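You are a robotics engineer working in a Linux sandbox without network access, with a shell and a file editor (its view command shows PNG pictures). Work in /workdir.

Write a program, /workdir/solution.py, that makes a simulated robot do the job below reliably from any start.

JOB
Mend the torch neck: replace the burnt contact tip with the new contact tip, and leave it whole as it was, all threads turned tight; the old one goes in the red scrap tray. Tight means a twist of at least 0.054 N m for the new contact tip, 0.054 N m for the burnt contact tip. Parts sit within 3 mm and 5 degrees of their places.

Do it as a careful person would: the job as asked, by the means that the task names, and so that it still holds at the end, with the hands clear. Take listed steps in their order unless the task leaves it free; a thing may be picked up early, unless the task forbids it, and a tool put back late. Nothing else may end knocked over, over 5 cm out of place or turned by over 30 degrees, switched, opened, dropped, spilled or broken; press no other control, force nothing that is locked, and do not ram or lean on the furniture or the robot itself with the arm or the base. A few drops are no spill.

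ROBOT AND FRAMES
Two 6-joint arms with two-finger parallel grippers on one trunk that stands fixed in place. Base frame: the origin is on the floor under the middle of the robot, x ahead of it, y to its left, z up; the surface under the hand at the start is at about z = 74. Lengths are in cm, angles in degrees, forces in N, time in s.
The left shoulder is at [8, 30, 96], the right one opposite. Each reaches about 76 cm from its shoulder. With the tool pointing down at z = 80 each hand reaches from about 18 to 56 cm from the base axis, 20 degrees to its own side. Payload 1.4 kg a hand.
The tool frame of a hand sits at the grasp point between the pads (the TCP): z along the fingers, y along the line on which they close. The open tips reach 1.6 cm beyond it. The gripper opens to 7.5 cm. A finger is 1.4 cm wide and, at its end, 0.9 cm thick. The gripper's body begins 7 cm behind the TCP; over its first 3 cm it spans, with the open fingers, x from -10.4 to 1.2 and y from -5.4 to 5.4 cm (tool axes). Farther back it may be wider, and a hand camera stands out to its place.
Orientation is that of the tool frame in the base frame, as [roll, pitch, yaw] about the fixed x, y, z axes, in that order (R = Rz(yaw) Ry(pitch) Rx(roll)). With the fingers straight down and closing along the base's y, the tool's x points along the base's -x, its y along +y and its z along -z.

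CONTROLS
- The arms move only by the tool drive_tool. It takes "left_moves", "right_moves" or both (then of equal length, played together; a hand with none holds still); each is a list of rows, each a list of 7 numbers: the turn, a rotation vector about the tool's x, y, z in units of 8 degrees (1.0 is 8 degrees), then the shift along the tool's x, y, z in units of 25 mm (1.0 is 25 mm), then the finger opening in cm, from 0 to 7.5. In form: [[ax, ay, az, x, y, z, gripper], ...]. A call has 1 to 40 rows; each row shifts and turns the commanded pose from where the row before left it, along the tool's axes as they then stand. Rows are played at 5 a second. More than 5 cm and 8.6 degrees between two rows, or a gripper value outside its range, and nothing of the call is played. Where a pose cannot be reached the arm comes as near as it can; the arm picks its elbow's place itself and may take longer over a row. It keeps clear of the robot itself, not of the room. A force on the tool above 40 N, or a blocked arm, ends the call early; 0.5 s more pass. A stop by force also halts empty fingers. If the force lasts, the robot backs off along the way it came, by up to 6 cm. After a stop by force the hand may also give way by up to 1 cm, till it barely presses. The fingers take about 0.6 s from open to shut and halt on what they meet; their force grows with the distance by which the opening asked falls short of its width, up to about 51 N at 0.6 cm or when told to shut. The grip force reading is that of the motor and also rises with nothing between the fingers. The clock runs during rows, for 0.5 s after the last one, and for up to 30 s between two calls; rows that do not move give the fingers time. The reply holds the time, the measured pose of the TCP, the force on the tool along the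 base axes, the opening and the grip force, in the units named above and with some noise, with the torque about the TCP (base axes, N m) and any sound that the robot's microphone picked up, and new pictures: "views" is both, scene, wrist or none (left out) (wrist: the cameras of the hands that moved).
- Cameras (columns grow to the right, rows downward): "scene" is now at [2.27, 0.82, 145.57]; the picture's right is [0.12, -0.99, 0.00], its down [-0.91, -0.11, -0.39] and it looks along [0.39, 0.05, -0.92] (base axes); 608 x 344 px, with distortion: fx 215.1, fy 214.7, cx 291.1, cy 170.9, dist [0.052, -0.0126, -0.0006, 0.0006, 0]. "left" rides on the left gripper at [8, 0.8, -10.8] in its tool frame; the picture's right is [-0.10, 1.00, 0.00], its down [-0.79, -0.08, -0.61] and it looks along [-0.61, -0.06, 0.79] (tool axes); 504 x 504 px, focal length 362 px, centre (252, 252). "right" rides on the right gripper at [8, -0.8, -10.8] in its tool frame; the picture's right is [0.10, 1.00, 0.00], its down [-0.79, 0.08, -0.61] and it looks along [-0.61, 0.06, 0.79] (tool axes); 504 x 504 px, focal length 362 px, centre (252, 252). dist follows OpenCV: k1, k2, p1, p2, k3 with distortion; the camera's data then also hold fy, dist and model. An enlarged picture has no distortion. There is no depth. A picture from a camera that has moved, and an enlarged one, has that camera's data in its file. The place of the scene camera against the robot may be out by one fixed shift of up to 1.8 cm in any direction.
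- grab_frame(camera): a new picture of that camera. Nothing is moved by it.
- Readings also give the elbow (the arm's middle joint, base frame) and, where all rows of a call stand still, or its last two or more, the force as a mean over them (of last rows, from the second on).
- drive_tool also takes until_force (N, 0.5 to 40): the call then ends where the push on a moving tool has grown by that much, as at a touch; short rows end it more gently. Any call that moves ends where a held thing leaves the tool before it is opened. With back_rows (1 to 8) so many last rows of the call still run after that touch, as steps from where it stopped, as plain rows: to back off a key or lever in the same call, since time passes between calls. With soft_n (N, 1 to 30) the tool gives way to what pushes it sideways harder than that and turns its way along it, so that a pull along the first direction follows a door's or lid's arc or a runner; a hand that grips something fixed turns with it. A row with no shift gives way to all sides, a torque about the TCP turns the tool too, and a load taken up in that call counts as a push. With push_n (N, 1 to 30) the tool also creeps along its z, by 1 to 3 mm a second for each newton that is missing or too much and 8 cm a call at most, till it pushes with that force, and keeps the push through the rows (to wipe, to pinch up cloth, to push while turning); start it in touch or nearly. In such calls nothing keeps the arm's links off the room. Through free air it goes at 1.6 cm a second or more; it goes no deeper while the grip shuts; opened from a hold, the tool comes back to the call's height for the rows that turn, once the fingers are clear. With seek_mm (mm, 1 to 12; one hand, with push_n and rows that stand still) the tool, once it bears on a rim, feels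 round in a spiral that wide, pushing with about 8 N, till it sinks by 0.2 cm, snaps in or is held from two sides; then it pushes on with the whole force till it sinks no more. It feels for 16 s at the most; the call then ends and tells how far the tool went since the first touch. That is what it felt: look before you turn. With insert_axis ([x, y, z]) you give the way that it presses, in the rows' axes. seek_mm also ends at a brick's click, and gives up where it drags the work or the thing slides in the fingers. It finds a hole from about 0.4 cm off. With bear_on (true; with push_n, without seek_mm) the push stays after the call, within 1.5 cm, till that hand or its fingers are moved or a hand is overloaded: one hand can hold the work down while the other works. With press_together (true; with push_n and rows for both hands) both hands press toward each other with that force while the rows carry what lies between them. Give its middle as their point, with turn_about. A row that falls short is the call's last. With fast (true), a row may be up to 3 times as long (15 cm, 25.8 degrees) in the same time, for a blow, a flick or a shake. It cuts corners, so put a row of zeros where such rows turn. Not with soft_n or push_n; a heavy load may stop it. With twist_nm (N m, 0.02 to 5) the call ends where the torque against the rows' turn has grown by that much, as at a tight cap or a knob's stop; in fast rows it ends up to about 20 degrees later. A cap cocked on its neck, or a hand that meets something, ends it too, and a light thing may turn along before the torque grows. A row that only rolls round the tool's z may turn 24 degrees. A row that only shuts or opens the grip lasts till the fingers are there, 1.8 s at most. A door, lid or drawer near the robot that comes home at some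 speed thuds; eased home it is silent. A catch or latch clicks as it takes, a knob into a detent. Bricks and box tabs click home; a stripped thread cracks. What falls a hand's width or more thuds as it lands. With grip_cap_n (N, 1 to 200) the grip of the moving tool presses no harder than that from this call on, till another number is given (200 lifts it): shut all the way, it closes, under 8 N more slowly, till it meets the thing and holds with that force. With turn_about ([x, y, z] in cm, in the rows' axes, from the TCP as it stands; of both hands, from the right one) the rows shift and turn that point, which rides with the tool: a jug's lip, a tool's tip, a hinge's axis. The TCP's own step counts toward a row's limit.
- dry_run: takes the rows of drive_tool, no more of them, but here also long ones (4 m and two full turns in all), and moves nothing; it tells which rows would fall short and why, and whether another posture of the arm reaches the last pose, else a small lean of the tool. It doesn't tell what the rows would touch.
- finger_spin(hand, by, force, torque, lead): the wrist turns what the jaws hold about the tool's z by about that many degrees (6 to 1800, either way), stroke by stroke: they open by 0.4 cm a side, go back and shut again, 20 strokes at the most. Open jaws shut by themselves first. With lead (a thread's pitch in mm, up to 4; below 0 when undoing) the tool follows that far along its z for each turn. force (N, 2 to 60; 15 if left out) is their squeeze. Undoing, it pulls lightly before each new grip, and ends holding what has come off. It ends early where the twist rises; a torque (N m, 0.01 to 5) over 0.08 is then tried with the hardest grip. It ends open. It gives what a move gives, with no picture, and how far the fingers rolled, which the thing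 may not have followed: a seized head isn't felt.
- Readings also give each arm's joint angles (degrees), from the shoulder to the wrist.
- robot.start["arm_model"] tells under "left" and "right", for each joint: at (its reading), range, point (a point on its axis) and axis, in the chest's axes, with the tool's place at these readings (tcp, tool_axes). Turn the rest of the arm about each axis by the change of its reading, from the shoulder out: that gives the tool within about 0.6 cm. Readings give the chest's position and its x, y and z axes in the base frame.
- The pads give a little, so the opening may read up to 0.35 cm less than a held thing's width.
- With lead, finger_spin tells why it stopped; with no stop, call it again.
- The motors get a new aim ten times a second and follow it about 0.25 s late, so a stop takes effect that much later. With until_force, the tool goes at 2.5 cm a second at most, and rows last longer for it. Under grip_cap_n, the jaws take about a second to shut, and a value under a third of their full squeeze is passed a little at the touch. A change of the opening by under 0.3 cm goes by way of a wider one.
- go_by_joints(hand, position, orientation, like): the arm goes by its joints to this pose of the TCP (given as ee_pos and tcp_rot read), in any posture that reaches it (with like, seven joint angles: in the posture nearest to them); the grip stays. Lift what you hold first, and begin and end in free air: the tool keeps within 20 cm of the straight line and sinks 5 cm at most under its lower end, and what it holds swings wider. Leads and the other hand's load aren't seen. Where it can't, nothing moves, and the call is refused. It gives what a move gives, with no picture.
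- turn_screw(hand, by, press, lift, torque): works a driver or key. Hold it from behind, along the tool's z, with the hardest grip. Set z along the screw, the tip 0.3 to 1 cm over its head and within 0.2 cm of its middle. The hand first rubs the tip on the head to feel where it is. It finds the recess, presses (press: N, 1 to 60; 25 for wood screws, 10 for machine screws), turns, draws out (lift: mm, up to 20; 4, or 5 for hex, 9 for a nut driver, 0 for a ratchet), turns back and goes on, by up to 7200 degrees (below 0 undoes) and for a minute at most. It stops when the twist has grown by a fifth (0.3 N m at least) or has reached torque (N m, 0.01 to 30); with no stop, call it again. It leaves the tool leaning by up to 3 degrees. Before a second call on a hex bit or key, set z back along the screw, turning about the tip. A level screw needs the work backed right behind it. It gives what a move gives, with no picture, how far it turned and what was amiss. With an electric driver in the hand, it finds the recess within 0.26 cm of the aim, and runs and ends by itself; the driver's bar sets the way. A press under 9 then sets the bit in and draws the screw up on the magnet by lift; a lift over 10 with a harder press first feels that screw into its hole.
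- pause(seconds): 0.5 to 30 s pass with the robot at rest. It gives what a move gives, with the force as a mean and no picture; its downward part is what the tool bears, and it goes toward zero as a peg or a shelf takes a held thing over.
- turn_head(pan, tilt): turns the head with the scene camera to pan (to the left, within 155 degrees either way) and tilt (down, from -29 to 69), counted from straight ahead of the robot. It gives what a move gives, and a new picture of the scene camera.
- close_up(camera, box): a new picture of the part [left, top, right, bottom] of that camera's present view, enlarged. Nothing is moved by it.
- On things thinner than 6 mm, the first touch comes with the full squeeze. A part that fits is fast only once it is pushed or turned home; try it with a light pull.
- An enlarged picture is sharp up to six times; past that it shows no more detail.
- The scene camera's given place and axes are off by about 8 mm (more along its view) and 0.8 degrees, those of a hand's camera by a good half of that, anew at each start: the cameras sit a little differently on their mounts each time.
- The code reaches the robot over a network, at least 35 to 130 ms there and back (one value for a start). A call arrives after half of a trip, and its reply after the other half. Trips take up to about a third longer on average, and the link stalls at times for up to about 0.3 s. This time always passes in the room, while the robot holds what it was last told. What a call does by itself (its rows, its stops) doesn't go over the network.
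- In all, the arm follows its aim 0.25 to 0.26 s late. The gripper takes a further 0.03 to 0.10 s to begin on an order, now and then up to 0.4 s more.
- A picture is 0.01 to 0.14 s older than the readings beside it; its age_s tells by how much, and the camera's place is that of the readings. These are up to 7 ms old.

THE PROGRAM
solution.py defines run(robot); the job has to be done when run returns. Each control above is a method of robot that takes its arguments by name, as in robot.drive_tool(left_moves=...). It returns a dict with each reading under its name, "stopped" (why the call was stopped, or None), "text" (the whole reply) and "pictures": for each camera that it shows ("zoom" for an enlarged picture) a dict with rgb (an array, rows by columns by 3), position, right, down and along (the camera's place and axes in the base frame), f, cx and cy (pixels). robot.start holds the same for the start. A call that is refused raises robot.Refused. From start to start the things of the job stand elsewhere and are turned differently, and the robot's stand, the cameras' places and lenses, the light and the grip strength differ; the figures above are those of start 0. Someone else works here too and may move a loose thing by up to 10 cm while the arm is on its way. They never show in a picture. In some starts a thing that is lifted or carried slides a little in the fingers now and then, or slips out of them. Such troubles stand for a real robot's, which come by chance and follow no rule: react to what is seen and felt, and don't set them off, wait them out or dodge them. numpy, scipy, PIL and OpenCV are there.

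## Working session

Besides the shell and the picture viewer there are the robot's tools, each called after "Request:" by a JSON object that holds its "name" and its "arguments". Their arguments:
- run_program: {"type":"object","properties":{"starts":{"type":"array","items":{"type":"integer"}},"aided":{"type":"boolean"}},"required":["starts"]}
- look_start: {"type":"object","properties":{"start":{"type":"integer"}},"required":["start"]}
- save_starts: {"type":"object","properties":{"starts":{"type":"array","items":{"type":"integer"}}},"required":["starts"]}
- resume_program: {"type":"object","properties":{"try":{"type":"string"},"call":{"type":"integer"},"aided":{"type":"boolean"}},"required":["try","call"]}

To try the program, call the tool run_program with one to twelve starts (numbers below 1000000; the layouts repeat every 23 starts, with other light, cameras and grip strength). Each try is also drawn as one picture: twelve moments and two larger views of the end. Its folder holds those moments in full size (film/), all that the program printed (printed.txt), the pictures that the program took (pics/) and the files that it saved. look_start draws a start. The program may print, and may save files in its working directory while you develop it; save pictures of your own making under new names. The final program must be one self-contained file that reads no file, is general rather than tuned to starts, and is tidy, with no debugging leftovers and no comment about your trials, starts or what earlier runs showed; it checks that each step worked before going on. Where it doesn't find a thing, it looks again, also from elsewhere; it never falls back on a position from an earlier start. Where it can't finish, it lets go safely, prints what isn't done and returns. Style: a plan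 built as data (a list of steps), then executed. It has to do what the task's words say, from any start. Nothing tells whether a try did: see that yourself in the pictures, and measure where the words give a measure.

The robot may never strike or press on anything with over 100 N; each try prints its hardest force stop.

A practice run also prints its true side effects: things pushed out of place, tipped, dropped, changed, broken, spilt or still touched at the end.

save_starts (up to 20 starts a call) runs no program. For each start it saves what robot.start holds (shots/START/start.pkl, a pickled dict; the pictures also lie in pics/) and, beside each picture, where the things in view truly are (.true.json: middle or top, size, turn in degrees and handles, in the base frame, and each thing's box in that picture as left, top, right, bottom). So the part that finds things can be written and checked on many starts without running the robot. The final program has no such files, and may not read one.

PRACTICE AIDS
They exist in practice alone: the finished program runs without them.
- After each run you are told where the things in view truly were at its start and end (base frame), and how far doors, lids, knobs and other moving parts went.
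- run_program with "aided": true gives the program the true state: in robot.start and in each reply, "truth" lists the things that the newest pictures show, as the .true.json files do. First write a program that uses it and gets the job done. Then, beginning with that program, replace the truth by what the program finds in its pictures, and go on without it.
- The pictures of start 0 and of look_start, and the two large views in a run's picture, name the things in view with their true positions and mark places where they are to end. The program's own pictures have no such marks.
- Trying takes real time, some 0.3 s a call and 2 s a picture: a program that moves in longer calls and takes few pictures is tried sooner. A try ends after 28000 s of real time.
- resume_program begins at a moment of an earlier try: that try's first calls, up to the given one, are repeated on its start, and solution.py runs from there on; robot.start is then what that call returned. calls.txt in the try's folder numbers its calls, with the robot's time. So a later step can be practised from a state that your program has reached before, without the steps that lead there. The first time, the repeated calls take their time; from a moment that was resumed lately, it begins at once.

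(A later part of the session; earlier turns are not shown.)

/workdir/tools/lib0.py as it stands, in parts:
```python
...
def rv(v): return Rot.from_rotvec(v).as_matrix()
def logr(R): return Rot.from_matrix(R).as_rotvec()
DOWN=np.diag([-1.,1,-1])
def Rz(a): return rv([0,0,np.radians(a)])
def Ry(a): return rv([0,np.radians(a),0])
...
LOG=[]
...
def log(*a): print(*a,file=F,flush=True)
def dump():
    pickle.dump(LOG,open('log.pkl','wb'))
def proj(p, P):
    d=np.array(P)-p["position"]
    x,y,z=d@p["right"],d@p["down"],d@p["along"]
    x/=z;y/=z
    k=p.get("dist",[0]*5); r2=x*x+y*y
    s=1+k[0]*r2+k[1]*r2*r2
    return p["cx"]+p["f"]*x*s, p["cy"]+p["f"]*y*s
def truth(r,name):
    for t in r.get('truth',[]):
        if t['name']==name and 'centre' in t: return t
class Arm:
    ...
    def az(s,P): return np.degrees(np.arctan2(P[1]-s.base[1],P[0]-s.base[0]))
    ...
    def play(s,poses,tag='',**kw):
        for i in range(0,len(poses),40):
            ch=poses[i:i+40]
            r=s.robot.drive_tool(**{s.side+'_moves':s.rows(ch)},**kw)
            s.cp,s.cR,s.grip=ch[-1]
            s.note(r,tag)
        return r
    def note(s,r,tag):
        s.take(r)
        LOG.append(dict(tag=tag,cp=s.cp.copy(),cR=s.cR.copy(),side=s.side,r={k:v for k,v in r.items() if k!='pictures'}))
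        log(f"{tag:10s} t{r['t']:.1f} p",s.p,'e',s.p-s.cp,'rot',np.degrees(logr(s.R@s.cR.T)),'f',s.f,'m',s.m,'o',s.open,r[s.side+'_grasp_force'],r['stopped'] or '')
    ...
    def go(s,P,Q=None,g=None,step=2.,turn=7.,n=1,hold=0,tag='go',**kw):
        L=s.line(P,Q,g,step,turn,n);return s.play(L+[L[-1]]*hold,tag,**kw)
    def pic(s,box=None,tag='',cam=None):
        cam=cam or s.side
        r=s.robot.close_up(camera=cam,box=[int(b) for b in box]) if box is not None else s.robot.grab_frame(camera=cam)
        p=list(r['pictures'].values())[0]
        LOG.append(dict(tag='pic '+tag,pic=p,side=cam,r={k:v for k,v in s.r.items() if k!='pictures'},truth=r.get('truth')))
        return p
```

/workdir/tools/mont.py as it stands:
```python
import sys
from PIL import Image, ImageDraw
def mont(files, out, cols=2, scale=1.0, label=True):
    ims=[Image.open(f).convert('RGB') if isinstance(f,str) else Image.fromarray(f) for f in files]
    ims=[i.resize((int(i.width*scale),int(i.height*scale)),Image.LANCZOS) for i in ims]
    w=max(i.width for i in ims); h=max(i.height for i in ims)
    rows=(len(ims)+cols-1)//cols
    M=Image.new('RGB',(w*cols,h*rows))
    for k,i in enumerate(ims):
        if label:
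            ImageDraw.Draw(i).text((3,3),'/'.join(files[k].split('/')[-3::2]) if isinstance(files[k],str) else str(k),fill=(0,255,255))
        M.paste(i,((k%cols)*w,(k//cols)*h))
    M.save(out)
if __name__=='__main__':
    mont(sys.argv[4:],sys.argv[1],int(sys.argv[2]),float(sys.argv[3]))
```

```bash
cd /workdir; ls runs/006_start6 runs/006_start6/pics | head -50 | tr '\n' ' '; cut -c1-150 runs/006_start6/log.txt; python3 tools/mont.py tmp/m.png 4 0.78 runs/006_start6/pics/0{01,02,03,04,05,06,07,08,09,10}_*.png
```

```text
runs/006_start6: calls.txt film film.png log.pkl log.txt pics printed.txt solution.py  runs/006_start6/pics: 000_left.json 000_left.png 000_right.json 000_right.png 000_scene.json 000_scene.png 007_right.json 007_right.png 008_zoom.json 008_zoom.png 010_right.json 010_right.png 011_zoom.json 011_zoom.png 014_right.json 014_right.png 015_zoom.json 015_zoom.png 018_right.json 018_right.png 019_zoom.json 019_zoom.png 021_right.json 021_right.png 022_zoom.json 022_zoom.png zero       t1.4 p [ 39.71 -30.57  88.25] e [ 0.01 -0.03  0.  ] rot [ 0.  -0.1  0. ] f [ 0.   0.2 -0.4] m [ 0.01 -0.05 -0.01] o 7.48 0.1 
zero       t2.1 p [ 39.71 -30.57  88.25] e [ 0.01 -0.03  0.  ] rot [ 0.  -0.1  0. ] f [ 0.5 -1.1  0.4] m [-0.01 -0.01  0.03] o 7.48 0.1 
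zero       t2.9 p [ 39.71 -30.57  88.25] e [ 0.01 -0.03  0.  ] rot [ 0.  -0.1  0. ] f [ 0.5  0.4 -1.2] m [0.01 0.01 0.  ] o 7.48 0.1 
go         t4.2 p [ 39.95 -30.61  94.88] e [ 0.25 -0.07 -1.37] rot [-0.   0.6  0. ] f [-0.6  0.9 -1.1] m [ 0.01 -0.04 -0.03] o 7.48 0.0 
go         t6.8 p [ 45.17 -14.79  96.2 ] e [ 0.27 -1.79  0.2 ] rot [ 0.72 -3.6  -2.63] f [-4.4 -2.3 -1.7] m [ 0.04 -0.08 -0.01] o 7.48 0.1 
[21.5 43.8  0.  47.6 85.  90.7  0.4]
go         t9.7 p [ 44.37 -15.2   95.11] e [-0.53 -2.2  -0.89] rot [-1.3   0.79 -3.51] f [3.7 2.2 0.7] m [-0.04  0.   -0.02] o 7.48 0.1 
[ 26.4  40.2   0.   57.1  84.1  90.7 -53.8]
go         t12.4 p [ 44.34 -15.07  95.23] e [-0.56 -2.07 -0.77] rot [-1.31  0.71 -3.21] f [3.5 2.3 1. ] m [-0.05  0.02 -0.01] o 7.48 0.1 
[  27.6   30.     0.    72.9   78.3   90.8 -102.8]
go         t18.5 p [ 44.09 -14.75  95.1 ] e [-0.81 -1.75 -0.9 ] rot [-1.1  1.2 -1. ] f [3.8 1.3 0.6] m [0.   0.05 0.  ] o 7.48 0.1 
[17.1 40.1  0.  57.  84.3 90.6 54.5]
go         t21.2 p [ 44.09 -14.82  95.17] e [-0.81 -1.82 -0.83] rot [-0.95  0.95 -1.31] f [3.9 1.1 0.7] m [-0.05  0.02  0.01] o 7.48 0.0 
[ 16.   29.6   0.   73.5  78.1  90.6 103.8]
go         t22.5 p [ 44.28 -15.05  95.21] e [-0.62 -2.05 -0.79] rot [  1.02   1.59 145.78] f [3.3 0.4 0.5] m [-0.03  0.01  0.01] o 7.48 0.0 
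ax0 1      t23.3 p [ 44.3  -15.05  95.21] e [-0.7  -2.05 -0.79] rot [  1.03   1.59 145.48] f [2.9 0.5 0.8] m [-0.06  0.03  0.02] o 7.48 0.2 
ax0 2      t24.0 p [ 44.21 -15.02  95.13] e [-0.89 -2.02 -0.87] rot [  1.14   1.73 145.47] f [3.1 0.8 0.8] m [-0.03  0.04  0.04] o 7.48 0.1 
ax0 3      t24.8 p [ 44.08 -15.06  95.08] e [-1.12 -2.06 -0.92] rot [  1.15   1.73 145.37] f [3.4 0.6 1. ] m [-0.03  0.02  0.03] o 7.48 0.0 
ax0 4      t25.6 p [ 44.06 -14.97  95.16] e [-1.24 -1.97 -0.84] rot [  1.01   1.71 145.27] f [4.1 1.8 0.9] m [-0.05  0.02  0.01] o 7.48 0.2 
ax0 5      t26.3 p [ 44.   -15.01  95.12] e [-1.4  -2.01 -0.88] rot [  1.15   1.73 145.27] f [4.2 1.5 0.8] m [-0.01 -0.03  0.02] o 7.48 0.0 
ax0 6      t27.1 p [ 43.95 -14.99  95.1 ] e [-1.55 -1.99 -0.9 ] rot [  1.15   1.73 145.27] f [ 3.5 -0.2  1. ] m [-0.05  0.06  0.03] o 7.48 0.0 
ax0 8      t27.9 p [ 43.73 -15.03  95.02] e [-1.97 -2.03 -0.98] rot [  1.16   1.6  145.27] f [2.9 0.6 0.5] m [-0.05 -0.01  0.01] o 7.48 0.0 
ax0 10     t28.6 p [ 43.75 -15.01  95.02] e [-2.15 -2.01 -0.98] rot [  1.04   1.45 145.28] f [4.2 1.7 0.9] m [-0.05  0.01 -0.01] o 7.48 0.0 
ax0 8      t29.4 p [ 43.79 -15.12  95.01] e [-1.91 -2.12 -0.99] rot [  1.04   1.45 145.18] f [3.1 1.8 1. ] m [-0.05  0.01  0.  ] o 7.48 0.0 
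ax0 6      t30.1 p [ 43.79 -15.15  95.  ] e [-1.71 -2.15 -1.  ] rot [  1.04   1.45 145.18] f [ 1.2  1.1 -0.1] m [-0.03  0.    0.  ] o 7.48 0.1 
ax0 4      t30.9 p [ 43.86 -15.21  95.01] e [-1.44 -2.21 -0.99] rot [  1.05   1.45 145.08] f [ 0.1  0.2 -0.8] m [-0.06  0.   -0.02] o 7.48 0.1 
ax0 2      t31.7 p [ 43.87 -15.26  95.01] e [-1.23 -2.26 -0.99] rot [  1.05   1.45 145.08] f [-0.4 -0.1 -0.6] m [ 0.   -0.01 -0.03] o 7.48 0.0 
ax0 0      t32.4 p [ 43.91 -15.4   95.04] e [-0.99 -2.4  -0.96] rot [  0.91   1.43 145.08] f [-1.6 -0.2 -0.1] m [-0.05 -0.03  0.  ] o 7.48 0.1 
ax0 -2     t33.2 p [ 44.07 -15.44  95.21] e [-0.63 -2.44 -0.79] rot [  0.68   1.14 145.08] f [-2.   0.8 -1.6] m [-0.03  0.01 -0.01] o 7.48 0.0 
ax0 -4     t34.0 p [ 44.4  -15.54  95.5 ] e [-0.1  -2.54 -0.5 ] rot [ -0.07   0.66 144.99] f [-2.8 -0.2 -0.7] m [-0.05 -0.01 -0.06] o 7.48 0.1 
ax0 -6     t34.7 p [ 44.62 -15.69  95.67] e [ 0.32 -2.69 -0.33] rot [ -0.44   0.35 144.99] f [-3.6 -0.6 -1.5] m [-0.02 -0.04 -0.06] o 7.48 0.1 
ax0 0      t35.5 p [ 44.63 -15.57  95.74] e [-0.27 -2.57 -0.26] rot [ -0.7    0.32 145.09] f [0.  0.4 0.5] m [-0.03  0.    0.02] o 7.48 0.1 
ax1 1      t36.3 p [ 44.65 -15.6   95.75] e [-0.25 -2.7  -0.25] rot [ -0.7    0.32 145.09] f [1. 0. 1.] m [-0.02 -0.01  0.  ] o 7.48 0.1 
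ax1 2      t37.0 p [ 44.66 -15.6   95.75] e [-0.24 -2.8  -0.25] rot [ -0.69   0.19 145.09] f [1.  0.9 0.7] m [0.01 0.02 0.  ] o 7.48 0.0 
ax1 3      t37.8 p [ 44.65 -15.64  95.76] e [-0.25 -2.94 -0.24] rot [ -0.69   0.19 144.99] f [2.1 0.8 1.2] m [-0.01  0.02 -0.05] o 7.48 0.1 
ax1 4      t38.7 p [ 44.51 -15.7   95.59] e [-0.39 -3.1  -0.41] rot [ -0.32   0.5  144.99] f [2.  0.  0.6] m [-0.04 -0.01  0.01] o 7.48 0.0 
ax1 5      t39.4 p [ 44.4  -15.75  95.48] e [-0.5  -3.25 -0.52] rot [  0.06   0.67 144.99] f [2.2 0.8 0.6] m [-0.02  0.   -0.02] o 7.48 0.1 
ax1 6      t40.2 p [ 44.39 -15.77  95.48] e [-0.51 -3.37 -0.52] rot [  0.06   0.67 144.99] f [3.  0.5 0.8] m [-0.06  0.01 -0.02] o 7.48 0.1 
ax1 8      t41.0 p [ 44.11 -15.88  95.19] e [-0.79 -3.68 -0.81] rot [  0.68   1.14 144.98] f [3.  1.8 0.9] m [-0.01  0.06  0.02] o 7.48 0.1 
ax1 10     t41.7 p [ 44.05 -16.06  95.  ] e [-0.85 -4.06 -1.  ] rot [  1.05   1.45 144.98] f [4.  0.3 0.9] m [-0.08  0.02 -0.01] o 7.48 0.0 
ax1 8      t42.5 p [ 44.   -16.07  94.98] e [-0.9  -3.87 -1.02] rot [  1.18   1.46 144.98] f [ 1.9  1.3 -0.3] m [-0.02 -0.01 -0.04] o 7.48 0.1 
ax1 6      t43.3 p [ 43.98 -16.05  94.97] e [-0.92 -3.65 -1.03] rot [  1.18   1.46 144.98] f [ 0.6  0.7 -0.5] m [-0.07  0.05 -0.02] o 7.48 0.0 
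ax1 4      t44.0 p [ 43.93 -15.96  94.94] e [-0.97 -3.36 -1.06] rot [  1.18   1.46 145.08] f [-1.6 -0.1 -2. ] m [-0.03 -0.04  0.  ] o 7.48 0.1 
ax1 2      t44.8 p [ 44.   -15.85  95.06] e [-0.9  -3.05 -0.94] rot [  0.93   1.3  145.18] f [-1.6 -0.4 -1.4] m [-0.05  0.    0.02] o 7.48 0.1 
ax1 0      t45.6 p [ 44.16 -15.75  95.24] e [-0.74 -2.75 -0.76] rot [  0.43   0.98 145.19] f [-1.6 -0.8 -1. ] m [ 0.   -0.03 -0.02] o 7.48 0.0 
ax1 -2     t46.3 p [ 44.37 -15.59  95.51] e [-0.53 -2.39 -0.49] rot [ -0.19   0.51 145.39] f [-2.9 -0.5 -1.1] m [-0.02 -0.04  0.02] o 7.48 0.0 
ax1 -4     t47.1 p [ 44.64 -15.49  95.83] e [-0.26 -2.09 -0.17] rot [ -0.94   0.03 145.39] f [-2.3 -2.  -1.5] m [-0.03 -0.01  0.01] o 7.48 0.0 
ax1 -6     t47.9 p [ 44.62 -15.23  95.87] e [-0.28 -1.63 -0.13] rot [ -1.07   0.01 145.49] f [-3.7 -0.8 -1.5] m [-0.05 -0.06  0.04] o 7.48 0.0 
ax1 0      t48.6 p [ 44.72 -15.39  95.93] e [-0.18 -2.39 -0.07] rot [ -1.19  -0.13 145.29] f [0.6 0.9 1.2] m [-0.03 -0.02  0.  ] o 7.48 0.1 
ax2 1      t49.4 p [ 44.71 -15.44  95.93] e [-0.19 -2.44 -0.17] rot [ -1.06  -0.11 145.19] f [ 0.6  0.2 -0.5] m [-0.08 -0.03 -0.03] o 7.48 0.0 
ax2 2      t50.1 p [ 44.68 -15.41  95.93] e [-0.22 -2.41 -0.27] rot [ -1.07   0.02 145.29] f [-0.5 -0.1 -0.5] m [-0.05 -0.04  0.02] o 7.48 0.1 
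ax2 3      t50.9 p [ 44.65 -15.44  95.92] e [-0.25 -2.44 -0.38] rot [ -0.94   0.03 145.29] f [-1.  -0.8 -1.2] m [-0.04 -0.04  0.01] o 7.48 0.1 
ax2 4      t51.7 p [ 44.6  -15.44  95.93] e [-0.3  -2.44 -0.47] rot [ -0.81   0.05 145.29] f [-1.1 -0.6 -0.2] m [-0.01  0.01  0.04] o 7.48 0.0 
ax2 5      t52.4 p [ 44.56 -15.45  95.89] e [-0.34 -2.45 -0.61] rot [ -0.69   0.19 145.29] f [-2.   0.4 -0.8] m [-0.03 -0.02  0.  ] o 7.48 0.0 
ax2 6      t53.2 p [ 44.43 -15.48  95.93] e [-0.47 -2.48 -0.67] rot [ -0.31   0.37 145.29] f [-1.9 -0.4 -0.9] m [-0.04 -0.05  0.  ] o 7.48 0.1 
ax2 8      t54.0 p [ 44.42 -15.46  96.09] e [-0.48 -2.46 -0.71] rot [ -0.31   0.37 145.29] f [-1.5 -0.9 -0.8] m [-0.04 -0.04  0.02] o 7.48 0.1 
ax2 10     t54.7 p [ 44.41 -15.46  96.3 ] e [-0.49 -2.46 -0.7 ] rot [ -0.44   0.35 145.29] f [-2.5 -0.7 -1.1] m [ 0.   -0.03 -0.01] o 7.48 0.0 
ax2 8      t55.5 p [ 44.41 -15.43  96.32] e [-0.49 -2.43 -0.48] rot [ -0.44   0.35 145.29] f [-1.1  1.1 -0.5] m [-0.06  0.01  0.02] o 7.48 0.1 
ax2 6      t56.2 p [ 44.45 -15.46  96.32] e [-0.45 -2.46 -0.28] rot [ -0.44   0.35 145.29] f [ 0.3 -0.2  0.4] m [-0.02  0.01 -0.01] o 7.48 0.0 
ax2 4      t57.0 p [ 44.47 -15.48  96.3 ] e [-0.43 -2.48 -0.1 ] rot [ -0.44   0.35 145.29] f [1.4 1.2 0.1] m [-0.02  0.03  0.02] o 7.48 0.0 
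ax2 2      t57.8 p [ 44.48 -15.44  96.29] e [-0.42 -2.44  0.09] rot [ -0.56   0.21 145.29] f [0.7 0.8 0.5] m [-0.04  0.02  0.02] o 7.48 0.1 
ax2 0      t58.5 p [ 44.55 -15.45  96.17] e [-0.35 -2.45  0.17] rot [ -0.69   0.19 145.29] f [2.1 1.3 0.9] m [-0.01  0.03  0.  ] o 7.48 0.2 
ax2 -2     t59.3 p [ 44.55 -15.45  95.94] e [-0.35 -2.45  0.14] rot [ -0.69   0.19 145.29] f [1.1 0.4 1.8] m [-0.03 -0.01  0.01] o 7.48 0.0 
ax2 -4     t60.1 p [ 44.52 -15.45  95.69] e [-0.38 -2.45  0.09] rot [ -0.56   0.21 145.29] f [ 1.9 -0.2  1.3] m [-0.03  0.02  0.01] o 7.48 0.0 
ax2 -6     t60.8 p [ 44.54 -15.47  95.53] e [-0.36 -2.47  0.13] rot [ -0.69   0.19 145.29] f [1.8 0.3 0.6] m [-0.04  0.01  0.  ] o 7.48 0.0 
ax2 0      t61.6 p [ 44.52 -15.49  95.53] e [-0.38 -2.49 -0.47] rot [ -0.56   0.21 145.19] f [-1.4 -0.8  0.2] m [ 0.01  0.03 -0.01] o 7.48 0.1 
t: 61.6
left_ee_pos: [39.07, 30.0, 89.02]
left_tcp_rot: [179.4, -1.4, 178.6]
left_force: [0.8, 0.2, -0.4]
left_moment: [-0.02, -0.01, -0.01]
left_opening: 7.5
left_grasp_force: 0.0
left_joint angles: [0.5, 26.4, 0.0, 92.8, 62.2, 90.7, -1.0]
left_elbow: [19.46, 29.76, 119.29]
right_ee_pos: [44.52, -15.49, 95.53]
right_tcp_rot: [179.6, 0.2, 78.8]
right_force: [-1.4, -0.8, 0.2]
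right_moment: [0.01, 0.03, -0.01]
right_opening: 7.48
right_grasp_force: 0.1
right_joint angles: [15.3, 26.3, 0.0, 77.7, 75.7, 90.4, 116.5]
right_elbow: [18.98, -26.51, 119.71]
right joints allow a turn about the tool's z of: [0.0, -240.0]
chest position: [-0.03, 0.02, 96.0]
chest axes: [[1.0, 0.0, 0.0], [0.0, 1.0, 0.0], [0.0, 0.0, 1.0]]
head pan, tilt: [-0.1, 56.6]Traceback (most recent call last):
  File "/workdir/tools/mont.py", line 15, in <module>
    mont(sys.argv[4:],sys.argv[1],int(sys.argv[2]),float(sys.argv[3]))
    ~~~~^^^^^^^^^^^^^^^^^^^^^^^^^^^^^^^^^^^^^^^^^^^^^^^^^^^^^^^^^^^^^^
  File "/workdir/tools/mont.py", line 4, in mont
    ims=[Image.open(f).convert('RGB') if isinstance(f,str) else Image.fromarray(f) for f in files]
         ~~~~~~~~~~^^^
    fp = builtins.open(filename, "rb")
FileNotFoundError: [Errno 2] No such file or directory: 'runs/006_start6/pics/001_*.png'
```

View /workdir/tmp/m.png

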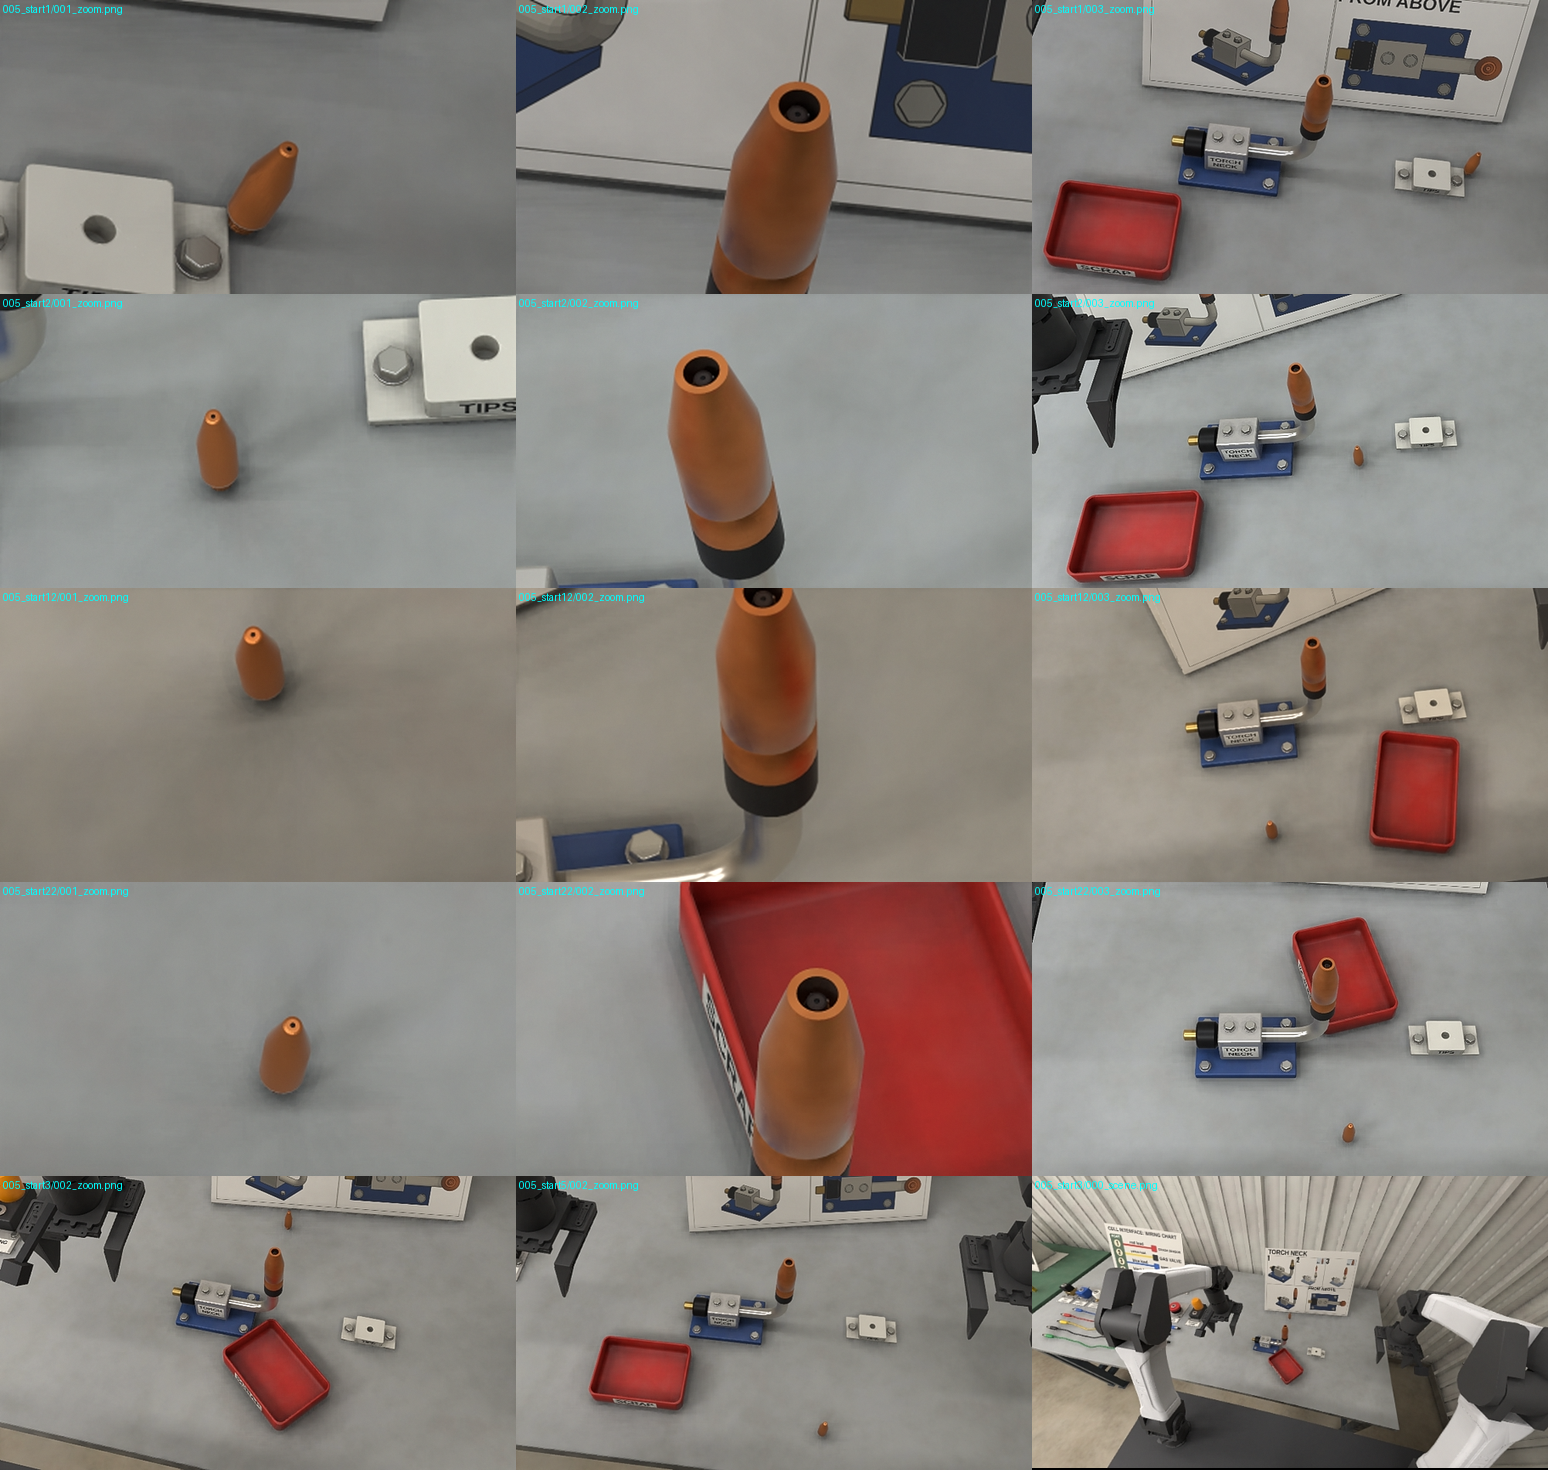

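```bash
cd /workdir; python3 - <<'E'
import pickle
L=pickle.load(open('runs/006_start6/log.pkl','rb'))
std=('t:','left_','right_','chest','head')
for e in L[:24]:
    if 'pic' in e: continue
    print(e['tag'],[l for l in e['r']['text'].split('\n') if not l.startswith(std)])
print(L[5]['r'].keys())
E
python3 tools/mont.py tmp/m.png 4 0.7 runs/006_start6/pics/0{07,08,10,11,14,15,21,22}_*.png
```

```text
zero ["right joints allow a turn about the tool's z of: [120.0, -120.0]"]
zero ["right joints allow a turn about the tool's z of: [120.0, -120.0]"]
zero ["right joints allow a turn about the tool's z of: [120.0, -120.0]"]
go ["right joints allow a turn about the tool's z of: [120.0, -120.0]"]
go ['right hand out of reach, approached as far as the arm can: row 10 (row 10: joint 4 at its end (1 is at the shoulder); short by 1.9 cm and 2.0 degrees)', "right joints allow a turn about the tool's z of: [120.0, -120.0]"]
go ["right joints allow a turn about the tool's z of: [180.0, -60.0]"]
go ["right joints allow a turn about the tool's z of: [230.0, -10.0]"]
go ["right joints allow a turn about the tool's z of: [60.0, -180.0]"]
go ["right joints allow a turn about the tool's z of: [10.0, -230.0]"]
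go ['right hand out of reach, approached as far as the arm can: row 3 (row 3: joint 6 at its end (1 is at the shoulder); short by 0.1 cm and 7.0 degrees)', "right joints allow a turn about the tool's z of: [0.0, -240.0]"]
ax0 1 ["right joints allow a turn about the tool's z of: [0.0, -240.0]"]
ax0 2 ["right joints allow a turn about the tool's z of: [0.0, -240.0]"]
ax0 3 ["right joints allow a turn about the tool's z of: [0.0, -240.0]"]
ax0 4 ["right joints allow a turn about the tool's z of: [0.0, -240.0]"]
dict_keys(['stopped', 'text', 't', 'left_ee_pos', 'left_tcp_rot', 'left_force', 'left_moment', 'left_opening', 'left_grasp_force', 'left_joint angles', 'left_elbow', 'right_ee_pos', 'right_tcp_rot', 'right_force', 'right_moment', 'right_opening', 'right_grasp_force', 'right_joint angles', 'right_elbow', 'right hand out of reach, approached as far as the arm can', "right joints allow a turn about the tool's z of", 'chest position', 'chest axes', 'head pan, tilt', 'truth'])
```

View /workdir/tmp/m.png

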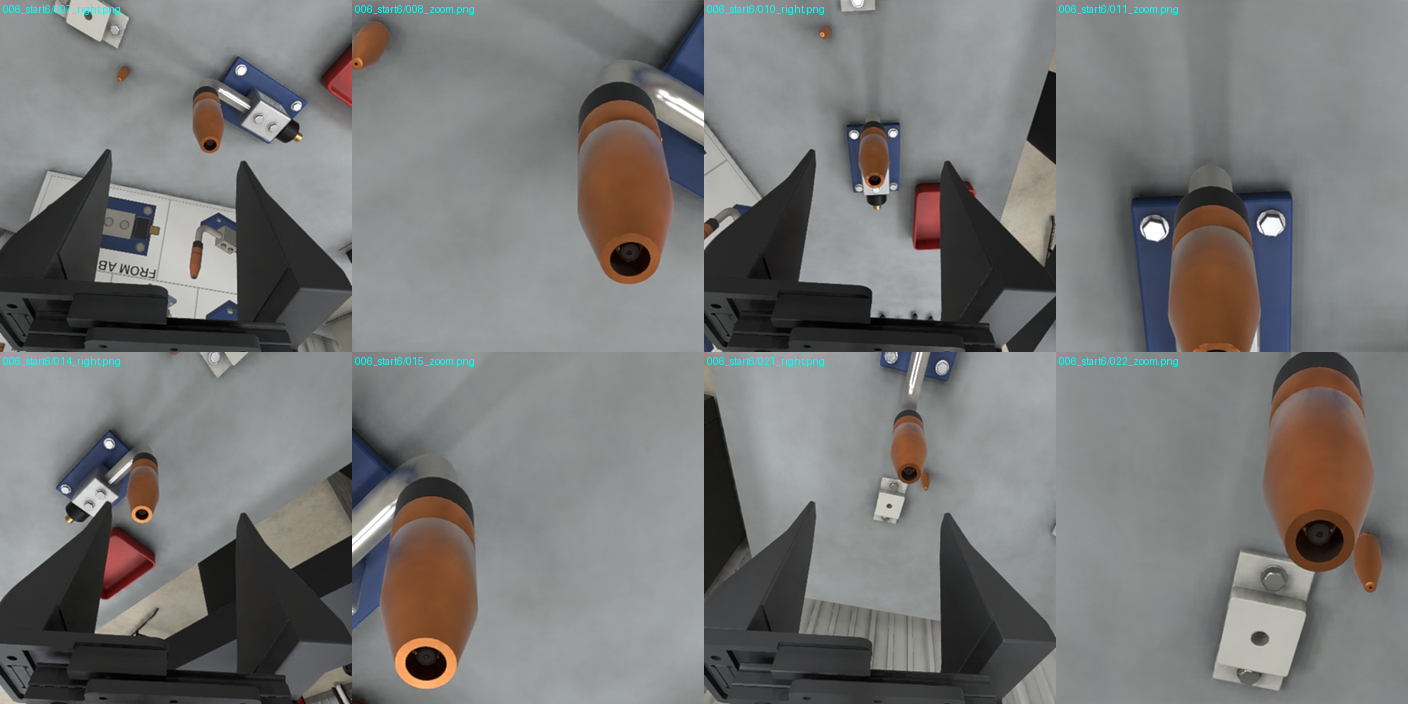

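```bash
cd /workdir; cat >> tools/lib0.py <<'E'
class Kin:
    J=[0,1,3,4,5,6]
    def __init__(s,m,chest=(0,0,96)):
        J=s.J
        s.at=np.array(m['at'])[J];s.rng=np.array(m['range'])[J];s.pt=(np.array(m['point'])+chest)[J];s.ax=np.array(m['axis'],float)[J]
        s.ax/=np.linalg.norm(s.ax,axis=1)[:,None]
        s.tcp=np.array(m['tcp'])+chest;s.R=Rot.from_matrix(np.array(m['tool_axes']).T).as_matrix()
    def fkj(s,q):
        M=np.eye(3);t=np.zeros(3);A=[];P=[]
        for j in range(6):
            a=M@s.ax[j];c=M@s.pt[j]+t;A.append(a);P.append(c)
            Q=rv(a*np.radians(q[j]-s.at[j]));M=Q@M;t=c+Q@(t-c)
        p=M@s.tcp+t;A=np.array(A)
        return p,M@s.R,np.vstack([np.cross(A,p-np.array(P)).T,A.T])
    def fk(s,q): return s.fkj(q)[:2]
    def ik(s,p,R,q0):
        q=np.array(q0,float)
        for i in range(60):
            a,b,Jm=s.fkj(q);W=np.array([1,1,1,20,20,20.])
            e=np.r_[p-a,logr(R@b.T)]*W;Jm=Jm*W[:,None]
            if np.linalg.norm(e)<1e-4:break
            d=np.degrees(np.linalg.solve(Jm.T@Jm+0.05*np.eye(6),Jm.T@e))
            q=q+d*min(1,15/np.abs(d).max())
        return q,np.linalg.norm(e)
E
cat > tmp/e2.py <<'E'
def run(robot):
    for side,sg in (('right',-1),('left',1)):
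        a=Arm(robot,side); k=Kin(robot.start['arm_model'][side])
        P=np.array([42,sg*12,96.]);R=Rz(a.az(P)+70)@DOWN
        a.go(a.cp+[0,0,8])
        r=robot.go_by_joints(hand=side,position=list(P),orientation=list(Rot.from_matrix(R).as_euler('xyz',degrees=True)))
        a.cp,a.cR=P,R;a.note(r,'gbj');log(r['text'])
        q0,e=k.ik(P,R,a.q[k.J]);log(q0,e)
        def jg(q,tag,n=1,hold=0):
            a.go(*k.fk(q),tag=tag,n=n,hold=hold);LOG[-1]['qc']=q.copy()
        jg(q0,'zero',hold=3)
        for j in range(6):
            A=(2,2,2,6,6,4)[j]
            for x in (0.5,0.75,1,1.1,1.2,0.5,0,-0.25,-0.5,-0.75,-1,-1.1,-1.2,-0.5,0):
                q=q0.copy();q[j]+=A*x;jg(q,f'j{j} {A*x:.1f}')
        a.go([35,sg*28,98],Rz(0)@DOWN)
    dump()
E
cat tools/lib0.py tmp/e2.py > solution.py
```

```text
(no output)
```

Request:
{"name": "run_program", "arguments": {"starts": [6]}}

```text
start 6: the program ran to its end; ended at 153 s after 188 calls; force stops 0; side effects: none; picture: runs/007_start6/film.png
truly, at the start (base frame, cm): new contact tip middle [49.4, -21.4, 76.1], turned 2.0 degrees; gas nozzle middle [44.9, -13.0, 87.9], turned -90.0 degrees; red scrap tray top [34.4, 6.0, 74.4], turned 90.0 degrees; yellow plug middle [37.0, 40.5, 74.7], turned 0.0 degrees; blue plug middle [44.8, 40.1, 74.7], turned 0.0 degrees; red plug middle [40.9, 42.7, 74.7], turned 0.0 degrees; black plug middle [33.1, 42.1, 74.7], turned 0.0 degrees; green plug middle [29.2, 39.7, 74.7], turned 0.0 degrees; red scrap tray middle [34.4, 6.0, 75.4], turned -90.0 degrees; leaflet middle [74.3, -3.8, 87.3], turned -74.0 degrees
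truly, at the end (base frame, cm): new contact tip middle [49.4, -21.4, 76.1], turned 2.0 degrees; gas nozzle middle [44.9, -13.0, 87.9], turned -90.0 degrees; red scrap tray top [34.4, 6.0, 74.4], turned 90.0 degrees; yellow plug middle [37.0, 40.5, 74.7], turned 0.0 degrees; green plug middle [29.2, 39.7, 74.7], turned 0.0 degrees; black plug middle [33.1, 42.1, 74.7], turned 0.0 degrees; blue plug middle [44.8, 40.1, 74.7], turned 0.0 degrees; red plug middle [40.9, 42.7, 74.7], turned 0.0 degrees; red scrap tray middle [34.4, 6.0, 75.4], turned -90.0 degrees
```

```bash
cd /workdir; python3 - <<'E'
import pickle,numpy as np
np.set_printoptions(precision=2,suppress=True,linewidth=200)
L=pickle.load(open('runs/007_start6/log.pkl','rb'))
J=[0,1,3,4,5,6]
std=('t:','left_','right_','chest','head','right joints','left joints')
for side in ('right','left'):
  E=[e for e in L if e['side']==side]
  for e in E:
    x=[l for l in e['r']['text'].split('\n') if not l.startswith(std)]
    if x: print(e['tag'],x)
  E=[e for e in E if 'qc' in e]
  q0=E[0]['qc'];print(side,q0,np.array(E[0]['r'][side+'_joint angles'])[J]-q0)
  for j in range(6):
    F=[e for e in E if e['tag'].startswith(f'j{j}')]
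    print(j,'cmd',np.array([e['qc'][j]-q0[j] for e in F]))
    print(j,'err',np.array([e['r'][side+'_joint angles'][J[j]]-e['qc'][j] for e in F]))
    print('   others at end',np.array(F[-1]['r'][side+'_joint angles'])[J]-q0, F[-1]['r'][side+'_force'])
E
grep -A22 gbj runs/007_start6/log.txt | head -24 | cut -c1-170
```

```text
right [ 32.23  34.19  64.58  81.23  90.   -64.34] [ 0.07 -0.99  1.22 -0.73 -0.1   0.54]
0 cmd [ 1.   1.5  2.   2.2  2.4  1.   0.  -0.5 -1.  -1.5 -2.  -2.2 -2.4 -1.   0. ]
0 err [-0.43 -0.33 -0.33 -0.33 -0.43  0.37  0.27  0.37  0.37  0.47  0.57  0.57  0.57 -0.53 -0.23]
   others at end [-0.23 -0.89  0.72 -0.43 -0.    0.34] [-2.3, -1.7, -0.8]
1 cmd [ 1.   1.5  2.   2.2  2.4  1.   0.  -0.5 -1.  -1.5 -2.  -2.2 -2.4 -1.   0. ]
1 err [-1.69 -1.59 -1.59 -1.79 -1.29  0.11  1.01  1.51  2.01  2.11  2.11  2.21  2.01  0.51 -0.49]
   others at end [-0.13 -0.49  0.62 -0.43 -0.    0.34] [-2.5, -1.6, -2.1]
2 cmd [ 1.   1.5  2.   2.2  2.4  1.   0.  -0.5 -1.  -1.5 -2.  -2.2 -2.4 -1.   0. ]
2 err [-0.48 -0.58 -0.88 -0.78 -0.88  0.52  1.02  0.82  0.92  0.72  1.02  1.22  1.42  0.02 -0.98]
   others at end [-0.13 -0.39 -0.98 -0.33 -0.    0.34] [0.4, -0.9, 0.6]
3 cmd [ 3.   4.5  6.   6.6  7.2  3.   0.  -1.5 -3.  -4.5 -6.  -6.6 -7.2 -3.   0. ]
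3 err [-0.93 -1.43 -1.03 -1.53 -2.13  1.07  0.97  0.77  0.97  1.07  1.17  1.17  0.97 -1.43 -1.13]
   others at end [-0.13 -0.39  0.22 -1.13 -0.    0.24] [0.0, 0.5, -0.3]
4 cmd [ 3.   4.5  6.   6.6  7.2  3.   0.  -1.5 -3.  -4.5 -6.  -6.6 -7.2 -3.   0. ]
4 err [-1.5 -1.3 -1.5 -1.1 -1.3  1.3  1.2  0.9  1.2  1.1  1.2  1.1  1.  -1.3 -1.5]
   others at end [-0.13 -0.29  0.12 -0.13 -1.5   0.24] [-1.8, -0.4, -0.6]
5 cmd [ 2.   3.   4.   4.4  4.8  2.   0.  -1.  -2.  -3.  -4.  -4.4 -4.8 -2.   0. ]
5 err [-0.86 -0.96 -0.96 -0.96 -0.86  0.94  1.14  0.64  0.74  0.84  0.94  0.74  0.64 -1.06 -1.16]
   others at end [-0.13 -0.29  0.02 -0.13 -0.9  -1.16] [-0.7, -0.6, -0.5]
left [20.92 34.18 64.63 81.2  90.   64.35] [ 0.28 -1.08  1.27 -0.9  -0.1  -1.05]
0 cmd [ 1.   1.5  2.   2.2  2.4  1.   0.  -0.5 -1.  -1.5 -2.  -2.2 -2.4 -1.   0. ]
0 err [-0.32 -0.32 -0.32 -0.52 -0.52  0.48  0.18  0.58  0.38  0.18  0.28  0.28  0.38 -0.62 -0.42]
   others at end [-0.42 -0.68  0.47 -0.3  -0.1  -0.45] [0.3, 0.5, 0.6]
1 cmd [ 1.   1.5  2.   2.2  2.4  1.   0.  -0.5 -1.  -1.5 -2.  -2.2 -2.4 -1.   0. ]
1 err [-1.58 -1.88 -1.58 -1.58 -0.98  0.32  1.22  1.72  2.22  2.02  1.52  1.62  1.82  0.42 -0.48]
   others at end [-0.22 -0.48  0.07 -0.   -0.1  -0.45] [-0.4, -0.4, -0.1]
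2 cmd [ 1.   1.5  2.   2.2  2.4  1.   0.  -0.5 -1.  -1.5 -2.  -2.2 -2.4 -1.   0. ]
2 err [-0.43 -0.73 -0.33 -0.53 -0.03  0.97  0.97  1.17  1.07  0.57  0.97  1.07  1.17 -0.03 -0.13]
   others at end [-0.22 -0.48 -0.13 -0.1  -0.1  -0.45] [0.4, 0.2, 0.7]
3 cmd [ 3.   4.5  6.   6.6  7.2  3.   0.  -1.5 -3.  -4.5 -6.  -6.6 -7.2 -3.   0. ]
3 err [-1.6 -1.3 -1.1 -1.1 -1.3  1.5  0.8  0.9  0.8  1.   1.   1.3  0.6 -1.5 -1.2]
   others at end [-0.22 -0.38  0.17 -1.2  -0.   -0.45] [-0.4, 0.7, -0.3]
4 cmd [ 3.   4.5  6.   6.6  7.2  3.   0.  -1.5 -3.  -4.5 -6.  -6.6 -7.2 -3.   0. ]
4 err [-1.  -1.  -0.8 -0.6 -1.   0.8  1.2  1.   0.9  1.   1.   1.   1.1 -1.1 -1. ]
   others at end [-0.12 -0.38  0.27 -0.2  -1.   -0.35] [0.6, -0.2, 0.3]
5 cmd [ 2.   3.   4.   4.4  4.8  2.   0.  -1.  -2.  -3.  -4.  -4.4 -4.8 -2.   0. ]
5 err [-1.35 -1.15 -1.15 -1.25 -0.95  1.05  0.95  1.15  1.05  1.05  0.95  1.15  0.95 -1.25 -1.25]
   others at end [-0.12 -0.38  0.17 -0.2  -0.5  -1.25] [-1.7, 0.0, -1.3]
gbj        t2.6 p [ 41.55 -11.38  96.1 ] e [-0.45  0.62  0.1 ] rot [ 0.8  -1.14 -3.67] f [-3.8 -1.4 -0.6] m [ 0.01 -0.02 -0.02] o 7.48 0.0 
t: 2.6
left_ee_pos: [39.07, 30.01, 89.02]
left_tcp_rot: [179.4, -1.4, 178.6]
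left_force: [0.5, 0.8, -0.4]
left_moment: [0.03, 0.01, -0.01]
left_opening: 7.5
left_grasp_force: 0.0
left_joint angles: [0.5, 26.4, 0.0, 92.8, 62.2, 90.7, -1.0]
left_elbow: [19.92, 30.01, 119.72]
right_ee_pos: [41.55, -11.38, 96.1]
right_tcp_rot: [-178.8, 0.7, -87.1]
right_force: [-3.8, -1.4, -0.6]
right_moment: [0.01, -0.02, -0.02]
right_opening: 7.48
right_grasp_force: 0.0
right_joint angles: [33.1, 33.2, 0.0, 65.9, 79.6, 90.0, -59.8]
right_elbow: [19.77, -21.05, 118.05]
chest position: [-0.03, 0.02, 96.0]
chest axes: [[1.0, 0.0001, 0.0], [-0.0001, 1.0, 0.0], [0.0, 0.0, 1.0]]
head pan, tilt: [-0.1, 56.6]
[ 32.23  34.19  64.58  81.23  90.   -64.34] 1.035038758813483e-05
zero       t4.0 p [ 41.8  -12.    96.15] e [-0.2  -0.    0.15] rot [ 0.35 -0.46 -0.47] f [-2.9 -2.  -2. ] m [-0.01 -0.01 -0.02] o 7.48 0.0 
--
```

```bash
cd /workdir; cat >> tools/lib0.py <<'E'
import cv2
def copper(rgb):
    h=cv2.cvtColor(cv2.GaussianBlur(rgb,(0,0),0.8),cv2.COLOR_RGB2HSV)
    return ((h[...,0]>=6)&(h[...,0]<=19)&(h[...,1]>110)&(h[...,2]>40)).astype(np.uint8)
def jmove(a,k,P,R,q0=None,g=None,tag='j',hold=1):
    qa,_=k.ik(a.cp,a.cR,a.q[k.J]); qb,e=k.ik(np.array(P,float),R,qa if q0 is None else q0)
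    if e>0.01 or (qb<k.rng[:,0]+1).any() or (qb>k.rng[:,1]-1).any() or qb[2]<22:
        log('unreachable',tag,qb,e);return False
    n=2
    while True:
        L=[k.fk(qa+(qb-qa)*i/n) for i in range(n+1)]
        if all(np.linalg.norm(x[0]-y[0])<2.5 and np.linalg.norm(logr(x[1].T@y[1]))<0.14 for x,y in zip(L,L[1:])):break
        n+=1
    g=a.grip if g is None else g
    L=[(p,r,g) for p,r in L[1:]]
    a.play(L+[L[-1]]*hold,tag);LOG[-1]['qc']=qb
    return True
def absolute(a,k,P,R):
    r=a.robot.go_by_joints(hand=a.side,position=[float(x) for x in P],orientation=[float(x) for x in Rot.from_matrix(R).as_euler('xyz',degrees=True)])
    a.cp,a.cR=np.array(P,float),R;a.note(r,'gbj')
def zoomon(a,P,size,tag):
    p=a.pic(tag=tag+' full');u,v=proj(p,P);d=(np.array(P)-p['position'])@p['along']
    n,lab,st,c=cv2.connectedComponentsWithStats(copper(p['rgb']))
    best=[(np.hypot(*(c[i]-[u,v])),i) for i in range(1,n) if st[i,4]>0.08*(size*p['f']/d)**2*0.4]
    if best and min(best)[0]<70: u,v=c[min(best)[1]]
    h=max(42,size*p['f']/d*0.62);u=np.clip(u,h,504-h);v=np.clip(v,h,504-h)
    return a.pic([u-h,v-h,u+h,v+h],tag=tag)
E
cat > tmp/e3.py <<'E'
def run(robot):
    N=np.array(truth(robot.start,'gas nozzle')['centre']);T=np.array(truth(robot.start,'new contact tip')['centre'])
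    a=Arm(robot,'right'); k=Kin(robot.start['arm_model']['right']); az=a.az(N)
    absolute(a,k,[38,-26,97],DOWN)
    for g in (7.5,5,2.5,1.2,0,7.5):
        a.go(a.cp,g=g,hold=5);a.pic(tag=f'fing {g}')
    a.pic([110,175,194,259],tag='tipL');a.pic([315,195,399,279],tag='tipR')
    for d,tilt,back,z in ((0,15,3,96),(0,30,5,93),(0,52,6,88),(25,52,6,88),(-25,45,6,89),(0,30,5,95),(-60,0,0,96),(-100,0,0,96),(-80,0,2,97),(-40,0,3,95),(0,0,5,95),(40,0,3,95),(70,0,0,96),(110,0,0,96),(90,0,2,97),(50,0,2,95),(0,20,6,95)):
        R=Rz(az+d)@Ry(-tilt)@DOWN
        P=np.array([N[0],N[1],z])-Rz(az+d)[:,0]*back
        if jmove(a,k,P,R,tag=f'v{d},{tilt}'): zoomon(a,N,7.5,'nozzle')
    jmove(a,k,[38,-26,95],DOWN)
    az=a.az(T)
    for d,tilt,back,z in ((-10,10,3,82),(-10,30,3,78.5),(-30,20,3,80),(-60,0,0,83),(-10,10,3,84)):
        R=Rz(az+d)@Ry(-tilt)@DOWN
        P=np.array([T[0],T[1],z])-Rz(az+d)[:,0]*back
        if jmove(a,k,P,R,tag=f't{d},{tilt}'): zoomon(a,T,4.5,'tip')
    dump()
E
cat tools/lib0.py tmp/e3.py > solution.py
```

```text
(no output)
```

Request:
{"name": "run_program", "arguments": {"starts": [6], "aided": true}}

```text
start 6: the program ran to its end; ended at 57 s after 79 calls; force stops 0; side effects: none; picture: runs/008_start6/film.png
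truly, at the start (base frame, cm): new contact tip middle [49.4, -21.4, 76.1], turned 2.0 degrees; gas nozzle middle [44.9, -13.0, 87.9], turned -90.0 degrees; red scrap tray top [34.4, 6.0, 74.4], turned 90.0 degrees; yellow plug middle [37.0, 40.5, 74.7], turned 0.0 degrees; blue plug middle [44.8, 40.1, 74.7], turned 0.0 degrees; red plug middle [40.9, 42.7, 74.7], turned 0.0 degrees; black plug middle [33.1, 42.1, 74.7], turned 0.0 degrees; green plug middle [29.2, 39.7, 74.7], turned 0.0 degrees; red scrap tray middle [34.4, 6.0, 75.4], turned -90.0 degrees; leaflet middle [74.3, -3.8, 87.3], turned -74.0 degrees
truly, at the end (base frame, cm): new contact tip middle [49.4, -21.4, 76.1], turned 2.0 degrees; gas nozzle middle [44.9, -13.0, 87.9], turned -90.0 degrees; red scrap tray top [34.4, 6.0, 74.4], turned 90.0 degrees; yellow plug middle [37.0, 40.5, 74.7], turned 0.0 degrees; blue plug middle [44.8, 40.1, 74.7], turned 0.0 degrees; red plug middle [40.9, 42.7, 74.7], turned 0.0 degrees; black plug middle [33.1, 42.1, 74.7], turned 0.0 degrees; green plug middle [29.2, 39.7, 74.7], turned 0.0 degrees; red scrap tray middle [34.4, 6.0, 75.4], turned -90.0 degrees; leaflet middle [74.3, -3.8, 87.3], turned -74.0 degrees
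```

```bash
cd /workdir; grep unreach runs/008_start6/log.txt; python3 - <<'E'
import pickle,sys
sys.path.insert(0,'tools')
from mont import mont
L=pickle.load(open('runs/008_start6/log.pkl','rb'))
P=[e for e in L if 'pic' in e]
print([(i,e['tag'][4:]) for i,e in enumerate(P) if 'full' not in e['tag']])
Z=[e for e in P if e['tag'] in('pic nozzle','pic tip')]
mont([P[i]['pic']['rgb'] for i in (3,4,6,7)]+[Z[i]['pic']['rgb'] for i in (0,2,3,4,-5,-4,-3,-2)],'tmp/m.png',4,0.8)
print(P[6]['pic']['rgb'].shape,{k:v for k,v in P[6]['pic'].items() if k!='rgb'})
E
```

```text
unreachable v-60,0 [18.72 43.09 49.8  87.1  90.   55.11] 2.465072926712183e-05
[(0, 'fing 7.5'), (1, 'fing 5'), (2, 'fing 2.5'), (3, 'fing 1.2'), (4, 'fing 0'), (5, 'fing 7.5'), (6, 'tipL'), (7, 'tipR'), (9, 'nozzle'), (11, 'nozzle'), (13, 'nozzle'), (15, 'nozzle'), (17, 'nozzle'), (19, 'nozzle'), (21, 'nozzle'), (23, 'nozzle'), (25, 'nozzle'), (27, 'nozzle'), (29, 'nozzle'), (31, 'nozzle'), (33, 'nozzle'), (35, 'nozzle'), (37, 'nozzle'), (39, 'nozzle'), (41, 'tip'), (43, 'tip'), (45, 'tip'), (47, 'tip'), (49, 'tip')]
(504, 504, 3) {'position': array([ 30.16, -26.92, 107.45]), 'right': array([-0.1039,  0.9946, -0.0089]), 'down': array([0.7881, 0.0877, 0.6092]), 'along': array([ 0.6068,  0.0563, -0.793 ]), 'f': 2174.0, 'cx': 852.0, 'cy': 462.0, 'age_s': 0.023}
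```

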